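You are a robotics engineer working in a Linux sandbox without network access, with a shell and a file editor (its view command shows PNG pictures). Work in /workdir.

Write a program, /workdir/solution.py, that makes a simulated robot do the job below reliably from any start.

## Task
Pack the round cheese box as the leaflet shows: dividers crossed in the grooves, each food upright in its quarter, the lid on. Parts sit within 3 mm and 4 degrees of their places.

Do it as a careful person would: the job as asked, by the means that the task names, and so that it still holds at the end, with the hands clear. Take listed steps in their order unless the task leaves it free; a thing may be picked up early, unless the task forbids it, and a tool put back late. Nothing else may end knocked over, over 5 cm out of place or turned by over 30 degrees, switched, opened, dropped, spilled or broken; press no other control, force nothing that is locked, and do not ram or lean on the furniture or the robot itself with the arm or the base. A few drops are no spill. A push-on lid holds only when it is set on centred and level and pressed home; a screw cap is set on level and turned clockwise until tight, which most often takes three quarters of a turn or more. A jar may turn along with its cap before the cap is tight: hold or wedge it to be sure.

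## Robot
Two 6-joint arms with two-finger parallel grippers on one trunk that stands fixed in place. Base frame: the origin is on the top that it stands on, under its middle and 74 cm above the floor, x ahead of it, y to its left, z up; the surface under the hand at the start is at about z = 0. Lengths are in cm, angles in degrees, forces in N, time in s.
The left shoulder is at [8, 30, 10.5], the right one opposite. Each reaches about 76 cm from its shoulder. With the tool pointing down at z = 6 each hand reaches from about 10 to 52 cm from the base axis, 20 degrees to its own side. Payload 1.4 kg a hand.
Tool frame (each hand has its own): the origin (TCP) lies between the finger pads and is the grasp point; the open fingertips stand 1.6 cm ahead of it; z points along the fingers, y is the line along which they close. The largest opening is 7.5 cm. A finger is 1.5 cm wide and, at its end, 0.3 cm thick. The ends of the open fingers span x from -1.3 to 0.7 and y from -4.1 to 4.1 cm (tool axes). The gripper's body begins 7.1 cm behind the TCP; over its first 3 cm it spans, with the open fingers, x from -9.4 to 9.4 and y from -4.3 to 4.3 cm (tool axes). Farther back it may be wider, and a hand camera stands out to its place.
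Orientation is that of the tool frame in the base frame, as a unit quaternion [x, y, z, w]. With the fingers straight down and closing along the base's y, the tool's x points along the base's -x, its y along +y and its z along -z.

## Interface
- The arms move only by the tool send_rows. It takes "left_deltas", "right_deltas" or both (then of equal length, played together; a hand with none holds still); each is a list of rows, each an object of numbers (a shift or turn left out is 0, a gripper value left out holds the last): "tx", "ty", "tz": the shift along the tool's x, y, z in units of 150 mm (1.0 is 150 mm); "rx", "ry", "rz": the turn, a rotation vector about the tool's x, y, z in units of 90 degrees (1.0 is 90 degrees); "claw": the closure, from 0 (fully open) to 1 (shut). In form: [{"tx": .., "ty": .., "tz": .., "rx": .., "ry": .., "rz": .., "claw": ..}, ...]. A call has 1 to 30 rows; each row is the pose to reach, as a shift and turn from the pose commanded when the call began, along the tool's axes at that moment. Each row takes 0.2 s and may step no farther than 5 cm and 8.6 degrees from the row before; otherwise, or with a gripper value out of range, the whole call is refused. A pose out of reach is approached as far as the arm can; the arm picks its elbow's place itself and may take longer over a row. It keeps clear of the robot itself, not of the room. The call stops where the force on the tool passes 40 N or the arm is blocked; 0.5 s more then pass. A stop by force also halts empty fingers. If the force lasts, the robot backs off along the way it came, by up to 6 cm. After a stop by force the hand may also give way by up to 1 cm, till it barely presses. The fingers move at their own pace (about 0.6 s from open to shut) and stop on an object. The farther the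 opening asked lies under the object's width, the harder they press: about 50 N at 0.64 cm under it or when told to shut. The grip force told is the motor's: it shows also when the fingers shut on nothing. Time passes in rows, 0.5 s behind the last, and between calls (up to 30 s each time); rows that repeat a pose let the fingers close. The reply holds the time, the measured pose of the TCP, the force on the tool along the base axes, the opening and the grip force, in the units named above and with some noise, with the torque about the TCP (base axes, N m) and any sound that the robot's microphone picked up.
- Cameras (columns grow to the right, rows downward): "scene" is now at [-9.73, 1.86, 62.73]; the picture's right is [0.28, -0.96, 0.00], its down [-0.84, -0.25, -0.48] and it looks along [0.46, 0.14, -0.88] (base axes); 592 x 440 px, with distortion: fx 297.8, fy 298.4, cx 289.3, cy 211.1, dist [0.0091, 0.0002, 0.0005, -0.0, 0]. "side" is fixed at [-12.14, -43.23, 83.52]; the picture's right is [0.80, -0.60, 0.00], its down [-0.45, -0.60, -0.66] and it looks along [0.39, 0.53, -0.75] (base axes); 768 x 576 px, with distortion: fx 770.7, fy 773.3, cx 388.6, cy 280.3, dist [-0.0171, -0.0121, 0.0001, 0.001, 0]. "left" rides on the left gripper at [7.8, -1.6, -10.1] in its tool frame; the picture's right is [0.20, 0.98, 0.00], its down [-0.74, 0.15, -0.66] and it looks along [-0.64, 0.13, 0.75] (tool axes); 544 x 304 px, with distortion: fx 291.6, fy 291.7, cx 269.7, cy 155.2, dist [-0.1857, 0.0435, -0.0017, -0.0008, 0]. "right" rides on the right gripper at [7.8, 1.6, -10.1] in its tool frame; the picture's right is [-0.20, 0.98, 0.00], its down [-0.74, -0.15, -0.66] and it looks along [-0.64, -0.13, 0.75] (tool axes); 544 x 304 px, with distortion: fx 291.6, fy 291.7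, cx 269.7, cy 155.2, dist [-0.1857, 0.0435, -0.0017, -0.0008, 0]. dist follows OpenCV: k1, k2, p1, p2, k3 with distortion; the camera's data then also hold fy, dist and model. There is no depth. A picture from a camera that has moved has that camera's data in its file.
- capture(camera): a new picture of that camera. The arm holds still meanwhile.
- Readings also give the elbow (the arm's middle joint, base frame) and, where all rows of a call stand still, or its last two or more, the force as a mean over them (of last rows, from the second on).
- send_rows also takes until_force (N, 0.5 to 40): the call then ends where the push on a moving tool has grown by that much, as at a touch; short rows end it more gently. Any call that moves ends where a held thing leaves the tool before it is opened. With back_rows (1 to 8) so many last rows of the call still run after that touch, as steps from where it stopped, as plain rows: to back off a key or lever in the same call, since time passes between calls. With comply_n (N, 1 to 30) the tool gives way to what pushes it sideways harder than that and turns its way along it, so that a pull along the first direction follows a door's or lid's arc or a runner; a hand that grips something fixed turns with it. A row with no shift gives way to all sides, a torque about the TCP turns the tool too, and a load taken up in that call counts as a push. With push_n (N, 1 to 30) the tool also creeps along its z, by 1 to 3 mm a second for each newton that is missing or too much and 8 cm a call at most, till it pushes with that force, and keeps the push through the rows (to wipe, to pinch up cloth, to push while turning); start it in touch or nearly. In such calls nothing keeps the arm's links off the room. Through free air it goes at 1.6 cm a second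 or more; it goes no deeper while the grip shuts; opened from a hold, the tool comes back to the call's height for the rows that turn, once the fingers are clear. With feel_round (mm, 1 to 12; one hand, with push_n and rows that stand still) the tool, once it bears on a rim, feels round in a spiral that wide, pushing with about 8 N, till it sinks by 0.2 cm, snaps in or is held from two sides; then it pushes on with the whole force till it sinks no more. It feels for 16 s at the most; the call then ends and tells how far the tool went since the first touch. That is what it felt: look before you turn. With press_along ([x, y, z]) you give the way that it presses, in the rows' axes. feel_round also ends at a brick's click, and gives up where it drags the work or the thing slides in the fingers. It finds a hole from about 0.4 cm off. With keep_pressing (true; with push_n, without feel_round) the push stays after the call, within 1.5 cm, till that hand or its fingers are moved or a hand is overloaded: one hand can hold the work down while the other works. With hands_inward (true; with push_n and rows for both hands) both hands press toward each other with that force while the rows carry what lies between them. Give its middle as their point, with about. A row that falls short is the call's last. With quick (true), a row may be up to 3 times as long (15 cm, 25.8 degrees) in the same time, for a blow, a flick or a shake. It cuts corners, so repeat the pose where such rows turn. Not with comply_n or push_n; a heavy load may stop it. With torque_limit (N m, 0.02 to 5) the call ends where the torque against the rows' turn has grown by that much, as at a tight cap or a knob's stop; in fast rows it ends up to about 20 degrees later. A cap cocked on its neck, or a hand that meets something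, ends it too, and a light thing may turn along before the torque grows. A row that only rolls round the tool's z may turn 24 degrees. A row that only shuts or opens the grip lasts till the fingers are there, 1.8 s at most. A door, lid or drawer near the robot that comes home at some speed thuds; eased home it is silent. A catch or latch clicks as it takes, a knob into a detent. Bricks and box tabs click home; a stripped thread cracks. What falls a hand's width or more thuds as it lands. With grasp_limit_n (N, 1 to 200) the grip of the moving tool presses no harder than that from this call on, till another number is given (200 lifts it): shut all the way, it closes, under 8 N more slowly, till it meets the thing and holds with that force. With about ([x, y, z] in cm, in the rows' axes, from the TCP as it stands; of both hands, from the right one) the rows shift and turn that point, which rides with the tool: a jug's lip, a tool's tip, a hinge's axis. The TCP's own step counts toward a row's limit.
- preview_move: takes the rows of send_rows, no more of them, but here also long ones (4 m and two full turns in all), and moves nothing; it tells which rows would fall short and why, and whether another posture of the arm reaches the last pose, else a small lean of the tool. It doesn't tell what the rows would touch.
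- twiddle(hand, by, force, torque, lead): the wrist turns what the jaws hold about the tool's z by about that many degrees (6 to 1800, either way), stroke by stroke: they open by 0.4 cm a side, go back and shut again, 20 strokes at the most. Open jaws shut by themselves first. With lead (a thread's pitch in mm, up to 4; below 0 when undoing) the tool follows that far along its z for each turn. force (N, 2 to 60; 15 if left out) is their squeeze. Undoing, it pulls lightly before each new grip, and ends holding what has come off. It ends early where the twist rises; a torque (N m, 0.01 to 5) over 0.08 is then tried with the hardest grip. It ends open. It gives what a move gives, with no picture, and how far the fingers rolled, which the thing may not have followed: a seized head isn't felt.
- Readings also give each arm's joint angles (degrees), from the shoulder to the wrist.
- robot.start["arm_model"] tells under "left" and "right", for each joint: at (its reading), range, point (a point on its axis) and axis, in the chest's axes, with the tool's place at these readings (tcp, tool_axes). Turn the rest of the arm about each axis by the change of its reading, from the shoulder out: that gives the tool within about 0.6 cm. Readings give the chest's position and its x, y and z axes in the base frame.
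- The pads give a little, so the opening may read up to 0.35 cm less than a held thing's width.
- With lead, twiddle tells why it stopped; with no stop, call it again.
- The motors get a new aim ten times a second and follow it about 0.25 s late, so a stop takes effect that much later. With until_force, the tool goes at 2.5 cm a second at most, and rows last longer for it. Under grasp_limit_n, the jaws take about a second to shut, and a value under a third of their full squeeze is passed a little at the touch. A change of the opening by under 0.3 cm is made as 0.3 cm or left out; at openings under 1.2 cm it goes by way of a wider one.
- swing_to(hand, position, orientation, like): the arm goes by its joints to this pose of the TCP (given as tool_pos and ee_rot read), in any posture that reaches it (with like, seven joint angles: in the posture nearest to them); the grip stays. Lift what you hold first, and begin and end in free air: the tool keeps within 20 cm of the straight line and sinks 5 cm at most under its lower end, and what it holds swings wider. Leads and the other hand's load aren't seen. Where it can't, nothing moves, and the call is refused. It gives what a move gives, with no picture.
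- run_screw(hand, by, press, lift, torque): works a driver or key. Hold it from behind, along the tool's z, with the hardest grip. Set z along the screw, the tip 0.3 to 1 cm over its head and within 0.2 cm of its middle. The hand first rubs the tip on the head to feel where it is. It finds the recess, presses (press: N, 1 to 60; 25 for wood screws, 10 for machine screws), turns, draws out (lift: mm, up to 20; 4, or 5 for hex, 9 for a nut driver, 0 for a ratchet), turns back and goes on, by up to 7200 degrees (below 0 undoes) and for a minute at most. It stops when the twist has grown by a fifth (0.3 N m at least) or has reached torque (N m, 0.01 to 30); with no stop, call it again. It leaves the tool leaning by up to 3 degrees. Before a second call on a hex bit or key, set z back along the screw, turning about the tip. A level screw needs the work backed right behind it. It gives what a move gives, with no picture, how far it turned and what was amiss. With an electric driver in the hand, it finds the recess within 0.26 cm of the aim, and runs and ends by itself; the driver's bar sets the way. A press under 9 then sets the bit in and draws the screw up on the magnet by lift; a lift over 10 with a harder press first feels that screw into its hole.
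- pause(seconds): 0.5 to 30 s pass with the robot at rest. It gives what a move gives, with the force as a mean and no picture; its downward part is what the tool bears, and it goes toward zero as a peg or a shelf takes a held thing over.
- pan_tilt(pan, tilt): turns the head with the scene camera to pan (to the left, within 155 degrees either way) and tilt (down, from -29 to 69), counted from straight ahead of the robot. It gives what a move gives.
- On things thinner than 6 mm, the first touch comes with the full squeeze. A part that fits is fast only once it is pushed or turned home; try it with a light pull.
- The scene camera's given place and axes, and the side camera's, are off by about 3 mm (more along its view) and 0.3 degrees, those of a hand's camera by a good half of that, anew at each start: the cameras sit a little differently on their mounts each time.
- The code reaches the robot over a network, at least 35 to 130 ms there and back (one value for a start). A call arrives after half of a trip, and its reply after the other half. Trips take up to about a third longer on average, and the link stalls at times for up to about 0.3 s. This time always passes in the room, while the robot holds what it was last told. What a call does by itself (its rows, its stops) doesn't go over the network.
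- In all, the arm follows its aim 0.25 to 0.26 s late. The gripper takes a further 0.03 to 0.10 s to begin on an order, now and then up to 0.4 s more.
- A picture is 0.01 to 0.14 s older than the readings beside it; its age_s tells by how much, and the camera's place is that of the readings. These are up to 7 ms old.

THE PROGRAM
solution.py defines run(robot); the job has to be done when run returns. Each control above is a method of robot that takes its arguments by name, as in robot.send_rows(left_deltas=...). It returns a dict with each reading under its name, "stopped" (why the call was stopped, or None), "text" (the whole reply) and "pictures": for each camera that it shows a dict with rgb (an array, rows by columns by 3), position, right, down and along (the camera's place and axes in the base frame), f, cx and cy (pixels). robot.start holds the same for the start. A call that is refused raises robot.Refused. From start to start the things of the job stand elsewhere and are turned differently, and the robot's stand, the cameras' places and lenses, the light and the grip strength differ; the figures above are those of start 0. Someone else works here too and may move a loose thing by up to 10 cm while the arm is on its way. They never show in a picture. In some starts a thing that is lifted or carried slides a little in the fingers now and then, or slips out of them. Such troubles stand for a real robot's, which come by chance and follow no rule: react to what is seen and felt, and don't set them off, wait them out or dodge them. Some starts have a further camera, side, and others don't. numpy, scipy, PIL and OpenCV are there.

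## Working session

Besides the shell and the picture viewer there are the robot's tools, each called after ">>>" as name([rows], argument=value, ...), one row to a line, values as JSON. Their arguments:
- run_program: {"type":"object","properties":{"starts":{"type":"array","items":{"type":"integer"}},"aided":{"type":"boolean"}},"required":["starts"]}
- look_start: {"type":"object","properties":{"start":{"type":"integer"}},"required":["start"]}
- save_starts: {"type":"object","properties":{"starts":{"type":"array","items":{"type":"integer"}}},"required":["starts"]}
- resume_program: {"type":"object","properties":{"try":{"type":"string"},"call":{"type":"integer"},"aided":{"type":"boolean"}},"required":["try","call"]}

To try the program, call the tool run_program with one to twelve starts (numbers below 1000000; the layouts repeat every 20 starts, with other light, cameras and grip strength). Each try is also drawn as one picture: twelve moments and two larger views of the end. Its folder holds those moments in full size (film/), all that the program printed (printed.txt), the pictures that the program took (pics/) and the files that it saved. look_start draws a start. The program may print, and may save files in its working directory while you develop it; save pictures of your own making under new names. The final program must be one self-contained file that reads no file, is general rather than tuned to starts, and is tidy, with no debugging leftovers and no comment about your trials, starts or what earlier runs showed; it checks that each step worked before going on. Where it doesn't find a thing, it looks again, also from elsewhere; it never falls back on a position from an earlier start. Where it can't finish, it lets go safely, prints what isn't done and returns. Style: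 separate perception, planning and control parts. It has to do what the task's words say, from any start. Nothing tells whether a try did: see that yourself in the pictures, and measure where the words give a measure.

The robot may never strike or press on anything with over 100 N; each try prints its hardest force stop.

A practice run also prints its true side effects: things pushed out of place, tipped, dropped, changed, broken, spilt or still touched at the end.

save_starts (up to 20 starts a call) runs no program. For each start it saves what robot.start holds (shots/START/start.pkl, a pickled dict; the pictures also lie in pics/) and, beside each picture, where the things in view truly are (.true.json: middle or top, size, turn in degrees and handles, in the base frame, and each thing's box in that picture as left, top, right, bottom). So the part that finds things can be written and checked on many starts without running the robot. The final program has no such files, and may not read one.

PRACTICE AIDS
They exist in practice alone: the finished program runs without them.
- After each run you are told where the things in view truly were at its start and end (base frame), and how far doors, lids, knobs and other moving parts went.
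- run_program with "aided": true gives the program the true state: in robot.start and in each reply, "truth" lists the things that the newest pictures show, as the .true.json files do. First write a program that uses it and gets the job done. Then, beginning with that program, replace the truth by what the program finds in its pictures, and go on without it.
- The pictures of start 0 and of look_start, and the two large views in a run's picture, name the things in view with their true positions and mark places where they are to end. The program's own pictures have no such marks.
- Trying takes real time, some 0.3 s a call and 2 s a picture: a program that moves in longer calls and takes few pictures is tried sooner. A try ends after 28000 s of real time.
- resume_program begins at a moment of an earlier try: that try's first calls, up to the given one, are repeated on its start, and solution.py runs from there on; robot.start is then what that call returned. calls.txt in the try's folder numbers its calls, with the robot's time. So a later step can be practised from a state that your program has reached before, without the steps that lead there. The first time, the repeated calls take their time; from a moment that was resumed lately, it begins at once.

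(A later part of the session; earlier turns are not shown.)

```bash
cd /workdir; sed -n 1,290p src/p5_job.py
```

```text
# ======================================================================================
# The job
# ======================================================================================

GRIPPED = np.array([0.06, 0.3, 0.04, 1.5, 0.4, 1.5])     # how far the fingers move a part as they close
SET_DOWN = np.array([0.1, 0.1, 0.12, 1, 1, 0.5])         # and as they open
IN_GROOVES = np.array([0.07, 0.04, 0.1, 0.3, 0.3, 0.3])  # how far a divider may be off its seat when let go
DROP = 0.2  # from which a food is let go, so that the floor doesn't hinder its placing
ATTEMPTS = 14


class Job:
    def __init__(self, robot):
        self.belief = Belief(robot.start, {hand: Linkage(robot.start, hand) for hand in HANDS})
        self.vision, self.planner = Vision(robot, self.belief), Planner(self.belief)
        self.arms = {hand: Arm(robot, self.belief, self.planner, hand) for hand in HANDS}
        self.box, self.leaflet, self.parts = Box(), Leaflet(), leaflet_steps()
        self.dividers, self.foods, self.lid = self.parts[:2], self.parts[2:-1], self.parts[-1]
        self.calibrated = set()  # hands that have had a good look at the box
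        self.doubtful = set()    # parts that were lost and have been found again only from afar
        self.origins = {}        # where each part was last picked up

    # ---- looking

    def leeway(self, thing):
        """How far the thing may have shifted unnoticed."""
        if self.belief.carrier[thing] in HANDS:
            return SLIPPED
        return WEDGED if self.belief.carrier[thing] is self.box and thing not in self.foods else NUDGED

    def read(self, view, *subjects, doubt=1.0):
        """Update all that the picture shows; tells for each subject whether it was seen."""
        belief, seen = self.belief, {}
        others = [thing for thing in belief.things()
                  if thing not in (*subjects, self.leaflet, *self.doubtful) and belief.carrier[thing] not in HANDS]
        for thing in sorted([*others, *subjects], key=lambda thing: thing is not self.box):
            seen[thing] = self.vision.observe(view, thing, self.leeway(thing) * doubt * (thing in subjects))
            if seen[thing] is False and thing in subjects:
                seen[thing] = self.vision.observe(view, thing, 3 * self.leeway(thing)) or False
        return [seen[thing] for thing in subjects]

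    def look(self, camera, *subjects, **options):
        return self.read(self.vision.capture(camera), *subjects, **options)

    def expect(self, camera, *subjects, **options):
        for thing, seen in zip(subjects, self.look(camera, *subjects, **options)):
            if seen is False and self.belief.carrier[thing] not in HANDS:
                self.belief.forget(thing)
                raise Setback(f"the {thing.name} is not where it was expected")

    def face(self, hand, target, distance, turn=0, pitch=25):
        """Bring an empty hand's camera to bear on the target; False if that can't be done."""
        viewpoint = None if self.belief.load(hand) else self.planner.viewpoint(hand, target, distance, turn, pitch)
        if viewpoint is not None:
            with suppress(NoRoute):
                self.arms[hand].travel(viewpoint, opening=MAX_OPENING)
                return True
        return False

    def rest(self, hand):
        arm, target = self.arms[hand], self.planner.rest_pose(hand)
        if np.linalg.norm(arm.pose[:3, 3] - target[:3, 3]) > 4:
            arm.travel(target)

    def vantages(self):
        """Pictures of the table: from the head, then from the hands as they go over it."""
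        for hand in HANDS:
            self.rest(hand)
        yield self.vision.overview()
        for hand, bearings in (("left", (60, 20, -20, -55)), ("right", (15, 45))):
            for bearing in bearings:
                if self.face(hand, self.belief.linkages[hand].base + 30 * level(bearing), 32):
                    yield self.vision.capture(hand)
                    yield self.vision.capture("scene")
            self.rest(hand)

    def missing(self):
        return [thing for thing in (self.box, self.leaflet, *self.parts)
                if thing in self.belief.lost or thing not in self.belief.carrier]

    def find(self, view, thing):
        """Look for a missing thing where it last rested, and then everywhere."""
        belief, vision = self.belief, self.vision
        seen_before, dropped = thing in belief.carrier, thing in belief.dropped
        if seen_before and not dropped and vision.observe(view, thing, self.leeway(thing)):
            belief.lost.discard(thing)
        elif seen_before and thing in self.parts:
            if vision.locate([view], thing, vision.spots(thing)):
                self.doubtful.add(thing)
        elif vision.discover(view, thing) and thing is self.box:
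            self.box.grooves_known = False
            self.calibrated.clear()

    def survey(self):
        """Search for the missing things, and check that the loose ones are where they were."""
        belief = self.belief
        unchecked = [thing for thing in belief.things() if belief.carrier[thing] is None]
        for view in self.vantages():
            for thing in self.missing():
                self.find(view, thing)
            while unchecked:
                thing = unchecked.pop()
                if self.vision.observe(view, thing) is False:
                    belief.forget(thing)
                    self.find(view, thing)
            if not self.missing():
                return
        raise Setback("not to be seen: " + ", ".join(thing.name for thing in self.missing()))

    def calibrate(self, hand):
        """Let the hand look at the box from a few sides, which tells the errors of its readings."""
        self.rest(other_hand(hand))
        for turn, pitch, distance in ((0, 22, 27), (40, 15, 23), (-40, 25, 24)):
            if self.face(hand, self.belief.middle(self.box), distance, turn, pitch):
                self.expect(hand, self.box)
                if not self.box.grooves_known:
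                    self.vision.find_grooves(self.vision.capture(hand), self.box)
        if not self.box.grooves_known:
            raise Setback("the grooves of the box are not to be seen")
        self.calibrated.add(hand)

    def examine(self, part):
        """Tell from several sides how a part has come to rest, and check that from one more."""
        belief, vision = self.belief, self.vision
        middle, spots = belief.middle(part), vision.spots(part)
        hand = self.planner.nearest_hand(middle)
        self.rest(other_hand(hand))
        views = []
        for camera, turn in (("scene", None), (hand, -70), (hand, 70), (hand, 35), (hand, -25)):
            if camera == "scene" or self.face(hand, middle, 26, turn, 15 - abs(turn) / 7):
                views.append(vision.capture(camera))
                self.read(views[-1])
        if vision.locate(views, part, spots[np.linalg.norm((spots - middle)[:, :2], axis=1) < 6]):
            if part in self.dividers:
                vision.find_notch(views, part)
            self.face(hand, belief.middle(part), 16 + part.radius, 20, 25)
            if self.look(hand, part)[0]:
                self.doubtful.discard(part)
                if part in self.dividers:
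                    vision.lay_flat(part)
                return
        vision.mistaken.append((part, middle))
        belief.forget(part)
        raise Setback(f"the {part.name} is not where it seemed to be")

    def inspect(self):
        """Look at the foods in the box from several sides."""
        hand = self.planner.nearest_hand(self.belief.middle(self.box))
        foods = unseen = [food for food in self.foods if self.is_in_box(food)]
        self.rest(other_hand(hand))
        for turn in (70, 0, -70):
            if self.face(hand, self.belief.middle(self.box) + Z, 21, turn, 5):
                box_seen, *seen = self.look(hand, self.box, *foods)
                if box_seen is False:
                    raise Setback("the box is not where it was expected")
                unseen = [food for food, sight in zip(foods, seen) if food in unseen and not sight]
        for food in unseen:
            self.belief.forget(food)
        if unseen:
            raise Setback("not in its quarter: " + ", ".join(food.name for food in unseen))

    def confirm(self, hand, part):
        """Look from a corner of the cross whether a divider or the lid is home."""
        T = self.belief.place(self.box)
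        corner = heading(T[:, 0]) + 45 - heading(T[:3, 3] - self.belief.linkages[hand].base)
        self.face(hand, T[:3, 3], 28, wrap(corner, 90))
        self.expect(hand, self.box, part)
        if not self.fits(part):
            raise Setback(f"the {part.name} is not home")

    def seat(self, part):
        return self.belief.place(self.box) @ part.seat

    def misfit(self, part):
        """How far the part is from its seat: sideways, in height and in degrees."""
        T = invert(part.seat) @ self.belief.relative(part, self.box)
        turn = abs(wrap(heading(T[:, 0]), part.symmetry)) if part.symmetry else 0
        return np.array([np.hypot(*T[:2, 3]), T[2, 3], np.hypot(tilt_of(T), turn)])

    def fits(self, part, allowance=1.0):
        return (self.misfit(part) < allowance * np.array(part.tolerance)).all()

    def is_in_box(self, part):
        return part in self.belief.things() and self.belief.carrier[part] is self.box

    def is_packed(self, part, allowance=1.0):
        return self.is_in_box(part) and self.fits(part, allowance)

    # ---- taking and releasing a part

    def transfer(self, part, carrier, sigma):
        self.belief.hand_over(part, carrier, sigma)
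        self.belief.dropped.discard(part)
        self.box.filled = {divider.yaw for divider in self.dividers if self.is_in_box(divider)}

    def take(self, part, grasp, back, far):
        """Close in on the part from this far in the direction back, looking on the way, and grip it."""
        belief, arm, hand = self.belief, self.arms[grasp.hand], grasp.hand
        belief.hand_over(part, belief.carrier[part], turn=grasp.turn)

        def target(distance=0.0):
            return pose(p=distance * back) @ belief.place(part) @ grasp.grip

        width, squeeze, sway = grasp.kind.width, grasp.kind.squeeze, grasp.kind.sway
        near = ((apply(belief.place(part), part.hull()) - apply(target(), TIP[None])) @ back).max() + 0.9
        arm.travel(target(far), opening=MAX_OPENING)
        self.expect(hand, part)
        opening = self.planner.opening(hand, target(), part, width)
        arm.slide(target(near), opening=opening)
        self.expect(hand, part, doubt=0.2)
        arm.settle(target(near), (opening - width) / 8)
        arm.slide(target(), 0.8)
        arm.settle(target(), grasp.kind.tolerance)
        blocked = dot(arm.pose[:3, 3] - target()[:3, 3], back) > 0.6
        if blocked or not arm.close(width, squeeze):
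            arm.open(opening)
            if belief.carrier[part] not in HANDS:
                belief.forget(part)
            raise Setback(f"the fingers did not get hold of the {part.name}")
        self.transfer(part, hand, GRIPPED + (0, 0, 0, sway, 0, 0))
        slid = twist(untwist(belief.relative(part, hand) @ grasp.grip) * (1, 0, 1, 0, 1, 0))
        belief.constrain(part, hand, slid, [FREE, 0.02, FREE, sway, FREE, 0.25], grasp.grip)

    def shove(self, divider):
        """Push a lying divider along by one end, so that the fingers may get round it."""
        touch = self.planner.shove(divider)
        if touch is not None:
            arm, frame = self.arms[touch.hand], self.belief.place(divider) @ touch.turn
            T = frame @ touch.grip
            self.rest(other_hand(touch.hand))
            arm.travel(raised(T, self.planner.free_height()), opening=touch.kind.width + divider.play[0])
            arm.slide(raised(T, 1))
            arm.settle(raised(T, 1), 0.15)
            arm.slide(T, 0.5)
            arm.slide(pose(p=-(SHOVE + 0.5) * frame[:3, 0]) @ T, 0.6)
            self.lift(touch.hand)

    def pick(self, part):
        """Grip the part where it rests, if possible in a way that also does for its seat."""
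        belief, planner = self.belief, self.planner
        if part in self.doubtful:
            self.examine(part)
        self.origins[part] = origin = belief.place(part)
        belief.racks = belief.racks or [Rack(belief.place(divider)) for divider in self.dividers]
        grasp = planner.grasp(part, origin, self.seat(part)) or planner.rescue(part, self.seat(part))
        if grasp is None:
            self.doubtful.add(part)
            if part in self.dividers:
                self.shove(part)
            raise Setback(f"no hand could get at the {part.name}")
        self.rest(other_hand(grasp.hand))
        T = origin @ grasp.turn @ grasp.grip
        back = unit(Z - T[2, 1] * T[:3, 1])
        self.take(part, grasp, back, (planner.free_height() + 0.5 - apply(T, TIP[None])[0, 2]) / back[2])

    def lift(self, hand):
        """Rise until the hand and its load are above the things."""
        arm, load = self.arms[hand], self.belief.load(hand)
        low = apply(arm.pose, finger_edges(arm.opening))[:, 2].min()
        if load:
            low = min(low, lowest(load, self.belief.place(load)) - SAG)
        arm.rise(self.planner.free_height() - low)

    def check_hold(self, part, *also):
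        """Make sure that the part is still held, and see how it sits in the fingers."""
        hand = self.belief.carrier[part]
        if not self.arms[hand].holds():
            raise Setback(f"the {part.name} slipped out")
        self.expect(hand, *also, part)

    def is_held_well(self, part):
        return apply(self.belief.relative(self.belief.carrier[part], part), TIP[None])[0, 2] < part.height - 0.6

    def holder(self, part):
        return self.arms[self.belief.carrier[part]]

    def tool_over(self, part, goal, height=0.0):
        """The tool pose that brings the held part to this height over the goal."""
        return raised(goal @ self.belief.relative(self.belief.carrier[part], part), height)

    def carry(self, part, goal, *also):
        height = self.planner.free_height(laden=True) - lowest(part, goal)
        self.holder(part).travel(self.tool_over(part, goal, height))
        self.check_hold(part, *also)

    def let_go(self, part, carrier):
        arm = self.holder(part)
        opening = self.planner.opening(arm.hand, arm.pose, part, arm.span)
        self.transfer(part, carrier, SET_DOWN)
        arm.open(opening)
```

```bash
cd /workdir; sed -n 290,530p src/p5_job.py; cat dev/harness.py; cat dev/rp.py; cat dev/x9.py
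```

```text
        arm.open(opening)
        self.lift(arm.hand)

    def stand(self, part, carrier, floor):
        """Release the part, which comes to stand upright on a floor of this height."""
        self.let_go(part, carrier)
        T = self.belief.relative(part, carrier)
        upright = pose(about(Z, heading(T[:, 0])), (*T[:2, 3], floor))
        self.belief.constrain(part, carrier, upright, [FREE, FREE, 0.02, 0.15, 0.15, FREE])

    def set_aside(self, part, place):
        arm, goal = self.holder(part), place @ self.planner.turn_for(part, place)
        self.carry(part, goal)
        arm.slide(self.tool_over(part, goal, DROP), 0.8)
        arm.settle(self.tool_over(part, goal, DROP), 0.15)
        self.stand(part, None, place[2, 3])

    def pass_on(self, part):
        """Hand the part to the other hand, in the air."""
        giver = self.holder(part)
        offer, grasp = self.planner.meeting(part, self.seat(part))
        giver.travel(offer)
        self.check_hold(part)
        self.belief.unsettle(part, GRIPPED)
        self.take(part, grasp, -(self.belief.place(part) @ grasp.turn @ grasp.grip)[:3, 2], STAND_OFF)
        giver.back_off()

    # ---- seating a part

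    def place_food(self, food, turn):
        arm = self.holder(food)

        def target(height):
            return self.tool_over(food, self.seat(food) @ turn, height)

        self.carry(food, self.seat(food) @ turn, self.box)
        arm.slide(target(Box.height - 0.2))
        arm.settle(target(Box.height - 0.2), 0.15)
        self.check_hold(food, self.box)
        arm.slide(target(0.6), 1.0)
        self.look(arm.hand, self.box)
        arm.settle(target(DROP), 0.06)
        self.stand(food, self.box, Box.floor)
        self.look(arm.hand, self.box, food)

    def line_up(self, part, turn, witness="scene"):
        """Hold a divider or the lid exactly over its seat, just short of entering."""
        arm = self.holder(part)

        def target():
            return self.tool_over(part, self.seat(part) @ turn, part.entry - part.seat[2, 3] + 0.5)

        arm.slide(target())
        self.check_hold(part, self.box)
        self.look(witness, self.box, part)
        arm.settle(target(), 0.07)
        if arm.miss(target()) > 0.35:
            raise Setback(f"the {part.name} could not be lined up")

    def witness(self, divider):
        """A camera that sees the held divider from the side, as that of the holding hand does not."""
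        belief, hand = self.belief, other_hand(self.belief.carrier[divider])
        middle, normal = belief.middle(divider), belief.place(divider)[:3, 1]
        if abs(unit(belief.head[:3, 3] - middle) @ normal) > 0.35 and self.look("scene", divider)[0]:
            return "scene"
        broadside = wrap(heading(normal) - heading(middle - belief.linkages[hand].base), 180)
        return hand if self.face(hand, middle - 3 * Z, 28, broadside, 35) else "scene"

    def enter(self, divider, turn, witness):
        """Lower the divider until its corners are in the grooves; False if it catches."""
        entry = divider.entry - Box.floor
        self.belief.unsettle(divider, SLIPPED)
        self.look(witness, self.box, divider)
        self.line_up(divider, turn, witness)
        self.holder(divider).slide(self.tool_over(divider, self.seat(divider) @ turn, entry - 1), 0.5)
        self.check_hold(divider, self.box)
        self.look(witness, self.box, divider)
        _, height, angle = self.misfit(divider)
        return height < entry - 0.5 and angle < 2.5

    def place_divider(self, divider, turn):
        arm = self.holder(divider)
        self.carry(divider, self.seat(divider) @ turn, self.box)
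        self.expect("scene", self.box)
        witness = self.witness(divider)
        for force in (5, 8, 12):
            if self.enter(divider, turn, witness):
                arm.push(self.tool_over(divider, self.seat(divider) @ turn), force)
                self.look(arm.hand, self.box, divider)
            if self.misfit(divider)[1] < divider.height / 4:
                self.let_go(divider, self.box)
                self.belief.put(divider, divider.seat, IN_GROOVES, self.box)
                self.rest(other_hand(arm.hand))
                self.confirm(arm.hand, divider)
                self.belief.put(divider, divider.seat, IN_GROOVES, self.box)
                return
            self.lift(arm.hand)
        raise Setback(f"the {divider.name} did not go into its grooves")

    def lid_is_on(self):
        return (self.misfit(self.lid) < (self.lid.tolerance[0], 0.6, 3)).all()

    def place_lid(self, lid, turn):
        self.carry(lid, self.seat(lid) @ turn, self.box)
        self.expect("scene", self.box)
        for force in (20, 25, 30):
            self.line_up(lid, turn)
            self.press_lid(self.tool_over(lid, self.seat(lid) @ turn), force)
            if self.lid_is_on():
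                self.leave_lid()
                return
        raise Setback("the lid did not go on")

    def press_lid(self, home, force):
        arm = self.holder(self.lid)
        arm.push(home, force)
        self.look(arm.hand, self.lid)

    def leave_lid(self):
        hand = self.belief.carrier[self.lid]
        self.let_go(self.lid, self.box)
        self.confirm(hand, self.lid)

    def pack(self, part):
        """Bring the part to its seat; where one grip won't do, by way of a tray or of the other hand."""
        belief, planner = self.belief, self.planner
        place = self.place_food if part in self.foods else self.place_lid if part is self.lid else self.place_divider
        for _ in range(4):
            if belief.carrier[part] not in HANDS:
                self.pick(part)
            if part is self.lid and self.lid_is_on():
                self.press_lid(raised(self.holder(part).pose, -self.misfit(part)[1]), 32)
                return self.leave_lid()
            self.lift(belief.carrier[part])
            self.rest(other_hand(belief.carrier[part]))
            self.check_hold(part)
            if part in self.dividers:
                self.look("scene", part)
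            turn = planner.turn_for(part, self.seat(part))
            if turn is not None and (self.is_held_well(part) or not part.stands):
                return place(part, turn)
            spot = None
            if part.stands:
                spot = planner.relay(part, self.seat(part), self.origins[part], self.vision.bare_spots(part))
            if spot is None:
                self.pass_on(part)
            else:
                self.set_aside(part, spot)
        raise Setback(f"the {part.name} can't be brought to its place")

    def pack_food(self, food):
        """Pack the food, and once more if it is then seen to be off its place."""
        for allowance in (0.7, 0.8, 1.0):
            self.pack(food)
            self.inspect()
            if self.fits(food, allowance):
                return
        raise Setback(f"the {food.name} is off its place")

    # ---- the whole job

    def next_part(self):
        """The part in hand, or else the first that isn't packed; None when all are."""
        held = [part for part in self.parts if self.belief.carrier[part] in HANDS]
        return next(iter(held or [part for part in self.parts if not self.is_packed(part)]), None)

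    def withdraw(self):
        """Take both hands away from whatever they were doing, and note what they have lost."""
        belief = self.belief
        for hand, arm in self.arms.items():
            if belief.load(hand) and not arm.holds():
                belief.forget(belief.load(hand))
        for hand, arm in self.arms.items():
            if not belief.load(hand) and np.linalg.norm(belief.relative(hand, other_hand(hand))[:3, 3]) < STAND_OFF + 1:
                arm.back_off()
            if not (belief.load(hand) is self.lid and self.lid_is_on()):
                with suppress(Setback):
                    self.lift(hand)

    def work(self):
        """Do whatever is still to be done."""
        self.withdraw()
        if self.missing() or not any(self.belief.load(hand) for hand in HANDS):
            self.survey()
        for hand in reversed(HANDS):
            if hand not in self.calibrated and not self.belief.load(hand):
                self.calibrate(hand)
        while part := self.next_part():
            if part in self.foods:
                self.pack_food(part)
            else:
                self.pack(part)
            self.planner.variety = 0
        for hand in HANDS:
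            self.rest(hand)
        self.expect("scene", self.lid)

    def give_up(self):
        """Put back whatever is held, lowering it until it touches, and tell what is left undone."""
        undone = [part.name for part in self.parts if not self.is_packed(part, 1.2)]
        print("Not done:", ", ".join(undone) or "the last check")
        for hand, arm in self.arms.items():
            load = self.belief.load(hand)
            if load:
                with suppress(Setback):
                    self.lift(hand)
                    self.carry(load, self.origins[load])
                with suppress(Setback):
                    arm.push(raised(arm.pose, TRAY_FLOOR - lowest(load, self.belief.place(load))), 3)
                with suppress(Setback):
                    self.let_go(load, None)
            with suppress(Setback):
                self.lift(hand)
                self.rest(hand)

    def run(self):
        with suppress(Setback):
            for arm in self.arms.values():
                yaw = tool_angles(arm.pose)[0]
                arm.slide(tool_pose(arm.pose[:3, 3] - 14 * level(yaw) + 2 * Z, yaw, 10), 3)
        for _ in range(ATTEMPTS):
            try:
                self.work()
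                return
            except (Setback, np.linalg.LinAlgError) as setback:
                print(f"Setback: {setback}")
                self.planner.variety += 0.3
        self.give_up()


def run(robot):
    Job(robot).run()
# ---------------- dev harness (not part of the final program)
import pickle, time, traceback, functools
TN={'box':'round cheese box','divider with its notch up':'notched divider A','divider with its notch down':'notched divider B','cheddar':'waxed cheddar truckle','crackers':'cracker stack','goat cheese':'herb goat cheese','jar':'fig chutney jar','lid':'round box lid','leaflet':'picnic cheese box leaflet'}
def _sn(t): return {'divider with its notch up':'A','divider with its notch down':'B','goat cheese':'goat'}.get(t.name,t.name)
def _v(a,d=2): return '['+' '.join('%.*f'%(d,x) for x in a)+']'
def _T(T):
    return _v(T[:3,3])+'y%.1f p%.1f r%.1f'%tool_angles(T)
class _Dev:
    f=None;log=[];job=None;npic=0;im=None;truth={};depth=0;t=0;ncall=0
def _L(*a):
    print(' '*_Dev.depth+' '.join(map(str,a)),file=_Dev.f,flush=True)
class _Robot:
    def __init__(s,r):
        s.r=r;s.start=r.start;s.Refused=r.Refused;_Dev.log.append(('start',{},r.start));s.note(r.start)
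    def note(s,o):
        _Dev.t=o.get('time',_Dev.t)
        if o.get('truth'):
            for x in o['truth']['things'] if isinstance(o['truth'],dict) else o['truth']:
                n=x['name']
                if n=='notched divider': n+=' A' if x['tilt']<90 else ' B'
                _Dev.truth[n]=x
    def __getattr__(s,n):
        f=getattr(s.r,n)
        def g(**k):
            _Dev.ncall+=1
            try: o=f(**k)
            except s.Refused as e:
                _L('REFUSED',n,e);raise
            _Dev.log.append((n,k,o));s.note(o)
            if n=='send_rows':
                h='left' if 'left_deltas' in k else 'right';rows=k[h+'_deltas']
                extra=[l for l in o['text'].split('\n') if any(w in l for w in ('sound','heard','reach','short','thud','click'))]
                _L('#%d t%.0f'%(_Dev.ncall,o['time']),h[0],len(rows),'rows',{a:b for a,b in k.items() if 'deltas' not in a} or '',rows[0].get('claw',''),'rd',_T(read_tool(o,h)),'F',_v(o[h+'_wrist_force'],0),'w',o[h+'_grip_width'],o[h+'_finger_force'],o['stopped'] or '',extra or '')
            return o
        return g
def _flush():
    if _Dev.im is not None: cv2.imwrite('v%03d.jpg'%_Dev.npic,_Dev.im,[1,92]);_Dev.im=None
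def _wrap(cls,name,after=None):
    f=getattr(cls,name)
    @functools.wraps(f)
    def g(s,*a,**k):
        _L('>',name,*[_sn(x) if isinstance(x,Thing) else x if isinstance(x,(str,float,int)) else _T(x) if getattr(x,'shape',0)==(4,4) else '%s %s'%(x.hand,_T(x.grip)) if isinstance(x,Grasp) else '' for x in a])
        _Dev.depth+=1
        try: r=f(s,*a,**k)
        except Setback as e:
            if not hasattr(e,'told'): e.told=1;_L('SETBACK',e)
            raise
        finally: _Dev.depth-=1
        if after: after(s,r,*a)
        return r
    setattr(cls,name,g)
_view=Vision.view
def _view2(s,c,p):
    _flush();_Dev.npic+=1;v=_view(s,c,p);im=p['rgb'][...,::-1].copy();im[v.free==0]=im[v.free==0]//4*3
    _Dev.im=cv2.resize(im,None,fx=1.5,fy=1.5,interpolation=cv2.INTER_CUBIC);_L('PIC',_Dev.npic,c,'#%d'%_Dev.ncall);return v
Vision.view=_view2
_run=Search.run
def _run2(s,*a):
    _Dev.fit=(s,_run(s,*a));return _Dev.fit[1]
Search.run=_run2
def _true(t):
    x=_Dev.truth.get(TN[t.name])
    return x and (np.array(x['centre']),x['yaw'],x['tilt'])
def _rel(t):
    j=_Dev.job;B=j.belief
    if j.box not in B.carrier or t is j.leaflet or t not in B.carrier: return ''
    T=B.relative(t,j.box) if t is not j.box else B.place(t);c=apply(T,Z[None]*t.height/2)[0];s='est %s tilt%.1f'%(_v(c),tilt_of(T))+(' yaw%.1f'%heading(T[:,0]) if t.symmetry or t is j.box else '')
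    a,b=_true(t),_true(j.box)
    if a and b:
        if t is j.box: s+=' TRUE %s yaw%s'%(_v(a[0],1),a[1])
        else: s+=' err %s tilt%s'%(_v(c-(a[0]-b[0]*(1,1,0))@B.place(j.box)[:3,:3]),a[2])
    return s
_obs=Vision.observe
def _obs2(s,view,thing,doubt=np.zeros(6)):
    _Dev.fit=(None,None);r=_obs(s,view,thing,doubt);se,f=_Dev.fit
    if f is not None:
        e=se.model(f.pose)[0];q=view.project(f.pose,e[:,:3]);q=q[view.shows(q)]
        for a in q: cv2.circle(_Dev.im,tuple(np.round((a+.5)*1.5-.5).astype(int)),0 if r else 1,(0,255,0) if r else (0,0,255),-1)
        off=untwist(invert(se.expected)@f.pose)
        if doubt.any() or not r: _L('  obs',_sn(thing),'ok' if r else 'FAIL','n%d q%.2f c%.2f'%(f.edges_seen,f.edges_found,f.colour),'off',_v(off[:3]),_v(off[3:],1),_rel(thing))
    elif doubt.any(): _L('  obs',_sn(thing),'out of view')
    return r
Vision.observe=_obs2
def _found(name,k):
    f=getattr(Vision,name)
    def g(s,*a):
        r=f(s,*a);thing=a[1];view=a[0][-1] if k else a[0]
        if r:
            e=s.search(view,thing);q=view.project(e.expected,e.model(e.expected)[0][:,:3])
            for a in q[view.shows(q)]: cv2.circle(_Dev.im,tuple(np.round((a+.5)*1.5-.5).astype(int)),0,(255,0,255),-1)
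        _L('  '+name.upper(),_sn(thing),r and _v(s.belief.middle(thing))+_v(s.belief.place(thing)[:3,2]),r and _rel(thing));return r
    setattr(Vision,name,g)
_found('discover',0);_found('locate',1)
_rt=Planner.route
def _rt2(s,hand,a,b,step):
    t0=time.process_time();T=_rt(s,hand,a,b,step);sh=s.shortfall(hand,np.concatenate([a[None],T]))
    if sh>.15 or time.process_time()-t0>.4: _L('ROUTE short %.2f cpu %.1f'%(sh,time.process_time()-t0))
    return T
Planner.route=_rt2
for _n in ('travel','slide','open','close','push','back_off'): _wrap(Arm,_n)
_wrap(Arm,'settle',lambda s,r,T,*a:_L('  settled',_v(s.pose[:3,3]-T[:3,3]),_v(untwist(invert(T)@s.pose)[3:],1)))
for _n in [n for n in vars(Job) if callable(getattr(Job,n)) and n not in ('__init__','look','expect','middle','tool_over','goal','misfit','run','is_packed','rest','face','missing','stands_loose','fits','seat','turn_for','vantages','check_hold','lift','is_in_box','transfer','holder','is_held_well','lid_is_on','find','next_part','leeway','read','way_in')]:
    _wrap(Job,_n,(lambda s,r,p,*a:(_L('PACKED',_sn(p),_v(s.misfit(p)),_rel(p)),_Dev.sum.append('%s %.2f/%.2f/%.1f'%(_sn(p)[:2],*s.misfit(p))))) if _n=='pack' else None)
def run(robot):
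    _Dev.f=open('dev.txt','w');_Dev.log=[];_Dev.sum=[];_Dev.joint=[];_Dev.npic=_Dev.ncall=_Dev.depth=0;_Dev.truth={};t0=time.process_time()
    try:
        _Dev.job=Job(_Robot(robot));_Dev.job.run()
    except Exception:
        _L(traceback.format_exc());print(traceback.format_exc()[-120:])
    finally:
        _flush();B=_Dev.job.belief
        for k in B.slots:
            if isinstance(k,tuple): _L(k,_v(B.value(k,None)))
        print(' '.join(_Dev.sum),'t%.0f cpu%.0f pics%d calls%d'%(_Dev.t,time.process_time()-t0,_Dev.npic,_Dev.ncall))
        pickle.dump(_Dev.log,open('log.pkl','wb'))
"state(run, call): job (with the CURRENT code's classes) just before that call, and the log"
import pickle,os,numpy as np,sol
class Stop(BaseException): pass
def _raw(run,upto):
    log=pickle.load(open(f'/workdir/runs/{run}/log.pkl','rb'))
    src=open(f'/workdir/runs/{run}/solution.py').read();code=src.split('# ---------------- dev harness')[0]
    ns={'_L':lambda *a:0,'_sn':lambda t:t.name,'_v':lambda *a:'','_Dev':type('D',(),{'log':log})};exec(code,ns)
    if "open('log.pkl','wb'))" in src: exec(src.split("open('log.pkl','wb'))")[1],ns)
    class R:
        start=log[0][2];i=0
        class Refused(Exception): pass
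        def __getattr__(s,n):
            def g(**k):
                if R.i+1>=upto or R.i+1>=len(log): raise Stop
                R.i+=1;assert log[R.i][0]==n,(R.i,n,log[R.i][0]);return log[R.i][2]
            return g
    ns['print']=lambda *a:0
    job=ns['_Dev'].job=ns['Job'](R())
    try: job.run()
    except Stop: pass
    return job,log
def state(run,call):
    fn=f'/tmp/st_{run}_{call}.pkl'
    if not os.path.exists(fn):
        job,log=_raw(run,call)
        for o in [job,job.belief,job.vision,job.planner,job.box,job.leaflet,*job.parts,*job.arms.values(),*job.belief.linkages.values(),*getattr(job.belief,"trays",[]),*getattr(job.belief,"racks",[])]:
            o.__class__=getattr(sol,type(o).__name__)
            if hasattr(o,'robot'): o.robot=None
        pickle.dump((job,log[call][2]),open(fn,'wb'))
    job,o=pickle.load(open(fn,'rb'))
    for old,new in zip(job.parts,sol.leaflet_steps()): vars(old).update(vars(new))
    return job,o
def draw(view,B,V,thing,rgb,name=None,im=None):
    import cv2
    im=cv2.resize(rgb[...,::-1],None,fx=1.5,fy=1.5,interpolation=cv2.INTER_CUBIC) if im is None else im
    e=V.search(view,thing);q=view.project(e.expected,e.model(e.expected)[0][:,:3])
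    for a in q[view.shows(q)]: cv2.circle(im,tuple(np.round((a+.5)*1.5-.5).astype(int)),1,(255,0,255),-1)
    if name: cv2.imwrite(name,im)
    return im
# sabotage: drop parts at random moments of lifting or carrying
WHO='dividers'
_fo=Arm.follow
def _fo2(self,aims,**o):
    J=_Dev.job;B=self.belief;part=B.load(self.hand)
    if not hasattr(J,'_todo'):
        J._rnd=r=np.random.default_rng(int(abs(B.reading['left'][0,3])*1000))
        L={'dividers':J.dividers,'foods':J.foods+[J.lid],'all':J.parts}[WHO]
        J._todo={p:(r.choice([0,0,1,1,1,2]),r.uniform(.25,1)) for p in L};J._cnt={}
    if part in J._todo and len(aims)>2:
        k=J._cnt[part]=J._cnt.get(part,-1)+1
        if k>=J._todo[part][0]:
            n=max(1,int(len(aims)*J._todo.pop(part)[1]))
            _fo(self,aims[:n]);_L('SABOTAGE',_sn(part),k,n,len(aims),_v(B.middle(part)))
            self.open(self.span+.7);self.send(self.aim[None]);self.send(np.array([self.aim]*4),0)
            raise Setback('the held thing left the tool (sabotage)')
    return _fo(self,aims,**o)
Arm.follow=_fo2
_pk=Job.pack
class _End(Exception): pass
def _pk2(self,part):
    if WHO=='dividers' and part in self.foods: raise _End
    return _pk(self,part)
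Job.pack=_pk2
```

```bash
cd /workdir; ls runs | tail -30; grep -n -E "SETBACK|LOCATE|DISCOVER|examine|survey" runs/024_start179/dev.txt | head -80
```

```text
022_start107
022_start111
022_start112
022_start117
022_start118
022_start119
023_start150
023_start151
023_start152
023_start153
023_start154
023_start155
023_start156
023_start157
023_start158
023_start159
023_start167
023_start168
024_start170
024_start171
024_start172
024_start173
024_start174
024_start175
024_start176
024_start177
024_start178
024_start179
024_start180
024_start181
7: > survey
15:    DISCOVER box [25.44 29.82 2.80][0.00 0.00 1.00] est [25.44 29.82 2.80] tilt0.0 yaw-90.0 TRUE [25.5 29.5 2.8] yaw-95.0
17:    DISCOVER leaflet [47.45 31.39 13.25][-0.00 -0.00 1.00] 
19:    DISCOVER A [35.54 6.76 2.60][-0.00 0.00 1.00] est [22.92 10.25 2.60] tilt0.0 yaw-1.3 err [-0.08 0.05 -0.00] tilt0
21:    DISCOVER B [40.06 6.69 2.60][0.00 -0.00 1.00] est [22.99 14.77 2.60] tilt0.0 yaw-1.5 err [-0.11 0.17 0.00] tilt180
23:    DISCOVER cheddar [19.26 2.17 2.26][-0.00 0.00 1.00] est [27.51 -6.04 2.25] tilt0.0 err [-0.09 0.17 -0.04] tilt0
25:    DISCOVER crackers [19.53 12.19 2.42][-0.00 -0.00 1.00] est [17.49 -5.77 2.42] tilt0.0 err [-0.11 0.13 -0.07] tilt0
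27:    DISCOVER goat [28.11 2.01 2.15][0.00 -0.00 1.00] est [27.66 2.75 2.14] tilt0.0 err [-0.14 0.25 -0.05] tilt0
29:    DISCOVER jar [28.27 11.96 2.54][0.00 0.00 1.00] est [17.71 2.94 2.53] tilt0.0 err [-0.09 0.14 -0.06] tilt0
31:    DISCOVER lid [28.34 55.58 2.40][-0.00 -0.00 1.00] est [-25.92 3.02 2.41] tilt0.0 err [-0.12 0.02 0.00] tilt0
424:    SETBACK the left hand was stopped: stopped in row 9 (left hand): the held thing left the tool; the commanded pose is now the measured one
427: > survey
434:    LOCATE goat [32.21 3.36 2.67][-0.49 0.43 0.76] est [25.59 9.28 2.71] tilt40.9 err [0.40 0.50 0.19] tilt91
438:    > examine goat
456:       LOCATE goat False False
457:     SETBACK the goat cheese is not where it seemed to be
460: > survey
467:    LOCATE goat [38.62 14.85 2.94][0.75 0.38 -0.55] est [13.60 14.61 2.98] tilt123.1 err [-11.60 5.83 0.46] tilt91
471:    > examine goat
490:       LOCATE goat [47.47 15.96 3.46][0.71 0.02 0.70] est [11.67 23.29 3.51] tilt45.5 err [-13.52 14.51 0.98] tilt91
496:    SETBACK no hand could get at the goat cheese
499: > survey
507:    LOCATE goat [38.14 14.75 3.39][0.75 0.55 -0.36] est [13.77 14.11 3.43] tilt111.3 err [-11.43 5.34 0.90] tilt91
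511:    > examine goat
528:       LOCATE goat False False
529:     SETBACK the goat cheese is not where it seemed to be
532: > survey
539:    LOCATE goat [38.85 3.10 2.20][0.84 -0.27 -0.47] est [25.28 15.88 2.26] tilt117.7 err [0.09 7.11 -0.27] tilt91
543:    > examine goat
561:       LOCATE goat [31.66 4.07 2.16][-0.19 0.29 0.94] est [24.97 8.63 2.21] tilt20.0 err [-0.22 -0.14 -0.32] tilt91
572:     SETBACK the goat cheese is not where it was expected
575: > survey
582:    LOCATE goat [30.49 3.54 4.05][0.14 0.39 0.91] est [25.59 7.54 4.10] tilt24.3 err [0.39 -1.23 1.57] tilt91
586:    > examine goat
604:       LOCATE goat [31.91 3.92 2.16][0.02 0.25 0.97] est [25.05 8.95 2.21] tilt14.4 err [-0.14 0.17 -0.31] tilt91
615:     SETBACK the goat cheese is not where it was expected
620: > survey
627:    LOCATE goat [38.76 3.03 2.36][0.79 -0.25 -0.56] est [25.31 15.85 2.41] tilt124.0 err [0.12 7.07 -0.11] tilt91
631:    > examine goat
649:       LOCATE goat [31.61 3.62 2.33][-0.10 0.42 0.90] est [25.40 8.69 2.38] tilt25.3 err [0.21 -0.09 -0.15] tilt91
664:     SETBACK the goat cheese is not where it was expected
669: > survey
676:    LOCATE goat [38.24 3.06 2.89][0.80 -0.26 -0.54] est [25.31 15.34 2.95] tilt122.4 err [0.12 6.56 0.42] tilt91
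680:    > examine goat
699:       LOCATE goat [31.80 4.00 2.47][0.05 0.34 0.94] est [24.97 8.84 2.52] tilt19.9 err [-0.22 0.06 -0.00] tilt91
705:     SETBACK the goat cheese is not where it seemed to be
708: > survey
715:    LOCATE goat [46.91 12.02 4.70][-0.68 -0.09 0.73] est [15.56 23.14 4.77] tilt43.0 err [-9.62 14.35 2.24] tilt91
719:    > examine goat
735:       LOCATE goat False False
736:     SETBACK the goat cheese is not where it seemed to be
739: > survey
746:    LOCATE goat [47.02 25.28 4.00][-0.64 -0.15 0.75] est [2.34 22.02 4.07] tilt41.5 err [-22.85 13.23 1.54] tilt91
750:    > examine goat
766:       LOCATE goat False False
767:     SETBACK the goat cheese is not where it seemed to be
770: > survey
777:    LOCATE goat [38.69 -2.05 2.25][0.73 -0.45 -0.50] est [30.31 16.27 2.32] tilt120.1 err [5.12 7.48 -0.21] tilt91
781:    > examine goat
796:       LOCATE goat False False
797:     SETBACK the goat cheese is not where it seemed to be
800: > survey
806:    LOCATE goat [31.83 3.53 2.15][-0.00 0.00 1.00] est [25.39 8.92 2.20] tilt0.1 err [0.20 0.13 -0.33] tilt91
810:    > examine goat
827:       LOCATE goat [32.08 3.98 2.37][-0.13 0.38 0.92] est [24.91 9.13 2.43] tilt23.8 err [-0.28 0.34 -0.10] tilt91
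838:     SETBACK the goat cheese is not where it was expected
843: > survey
850:    LOCATE goat [31.91 3.72 2.15][0.00 0.00 1.00] est [25.19 8.98 2.20] tilt0.1 err [0.01 0.19 -0.33] tilt91
854:    > examine goat
872:       LOCATE goat [31.81 3.75 1.88][0.14 0.27 0.95] est [25.18 8.87 1.92] tilt17.5 err [-0.01 0.08 -0.60] tilt91
887:     SETBACK the goat cheese is not where it was expected
892: > survey
899:    LOCATE goat [31.84 3.86 2.15][0.00 0.00 1.00] est [25.05 8.90 2.20] tilt0.1 err [-0.14 0.11 -0.33] tilt91
903:    > examine goat
920:       LOCATE goat False False
921:     SETBACK the goat cheese is not where it seemed to be
```

```bash
cd /workdir; ls dev; ls runs | sed 's/_.*//' | sort | uniq -c | tr '\n' ' '; grep -l SABOTAGE runs/*/dev.txt | wc -l; for f in $(grep -l -E "LOCATE (goat|jar|cheddar|crackers)" runs/*/dev.txt); do echo $f $(grep -c -E "LOCATE (goat|jar|cheddar|crackers)" $f) $(grep -c "> examine" $f); done; du -sh runs; df -h /workdir | tail -1
```

```text
bs.py
build.py
c1.py
common.py
d1.py
d2.py
dbg.py
e.py
e1.py
e2.py
e2b.py
e3.py
e4.py
e5.py
e6.py
e_a.py
e_b.py
e_c.py
ed.py
edit1.py
edit10.py
edit11.py
edit12.py
edit13.py
edit2.py
edit3.py
edit4.py
edit5.py
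edit6.py
edit7.py
edit8.py
edit9.py
eps.py
epv.py
ev.py
fa.pkl
fb.pkl
fin.py
fit_004_start1.pkl
fit_004_start14.pkl
fit_004_start3.pkl
fit_all.pkl
fit_all2.pkl
g1.py
g1.txt
g2.py
g22.txt
g3.py
g4.py
harness.py
ims.pkl
j1.py
j2.py
kin.py
l1.py
l2.py
leaf.py
list.py
m0.png
m1.png
m1.py
m2.py
m3.py
m4.py
m5.py
mont.py
mv.py
p6.png
p7.png
per.py
pf.py
pf2.py
pf3.py
pf4.py
r1.py
r2.py
r3.py
r4.py
reach.py
replay.py
rp.py
s1.py
s2.py
s3.py
s4.py
show.sh
snap.py
so.py
sol.py
st.py
t1.py
t2.py
t3.py
t4.py
t4.txt
t5.py
t6.py
u1.py
u2.py
u3.py
u4.py
u5.py
u6.py
u7.py
unused.py
w1.py
w2.py
wall.py
x1.py
x2.py
x3.py
x4.py
x5.py
x6.py
x7.py
x8.py
x9.py
xl.py
z.png
      1 002       1 003       3 004       1 005       1 006       1 007       1 008       1 009       1 010       3 011      12 012       4 013       3 014       6 015       8 016       6 017      12 018       6 019       6 020       8 021       6 022      12 023      12 024 43
runs/017_start113/dev.txt 5 5
runs/018_start123/dev.txt 2 1
runs/018_start125/dev.txt 2 1
runs/018_start131/dev.txt 2 1
runs/020_start108/dev.txt 2 3
runs/021_start111/dev.txt 3 11
runs/023_start151/dev.txt 2 1
runs/024_start174/dev.txt 4 3
runs/024_start177/dev.txt 2 1
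runs/024_start179/dev.txt 26 13
runs/024_start180/dev.txt 2 1
8.8G	runs
/dev/vda        252G   12G   71G  14% /
```

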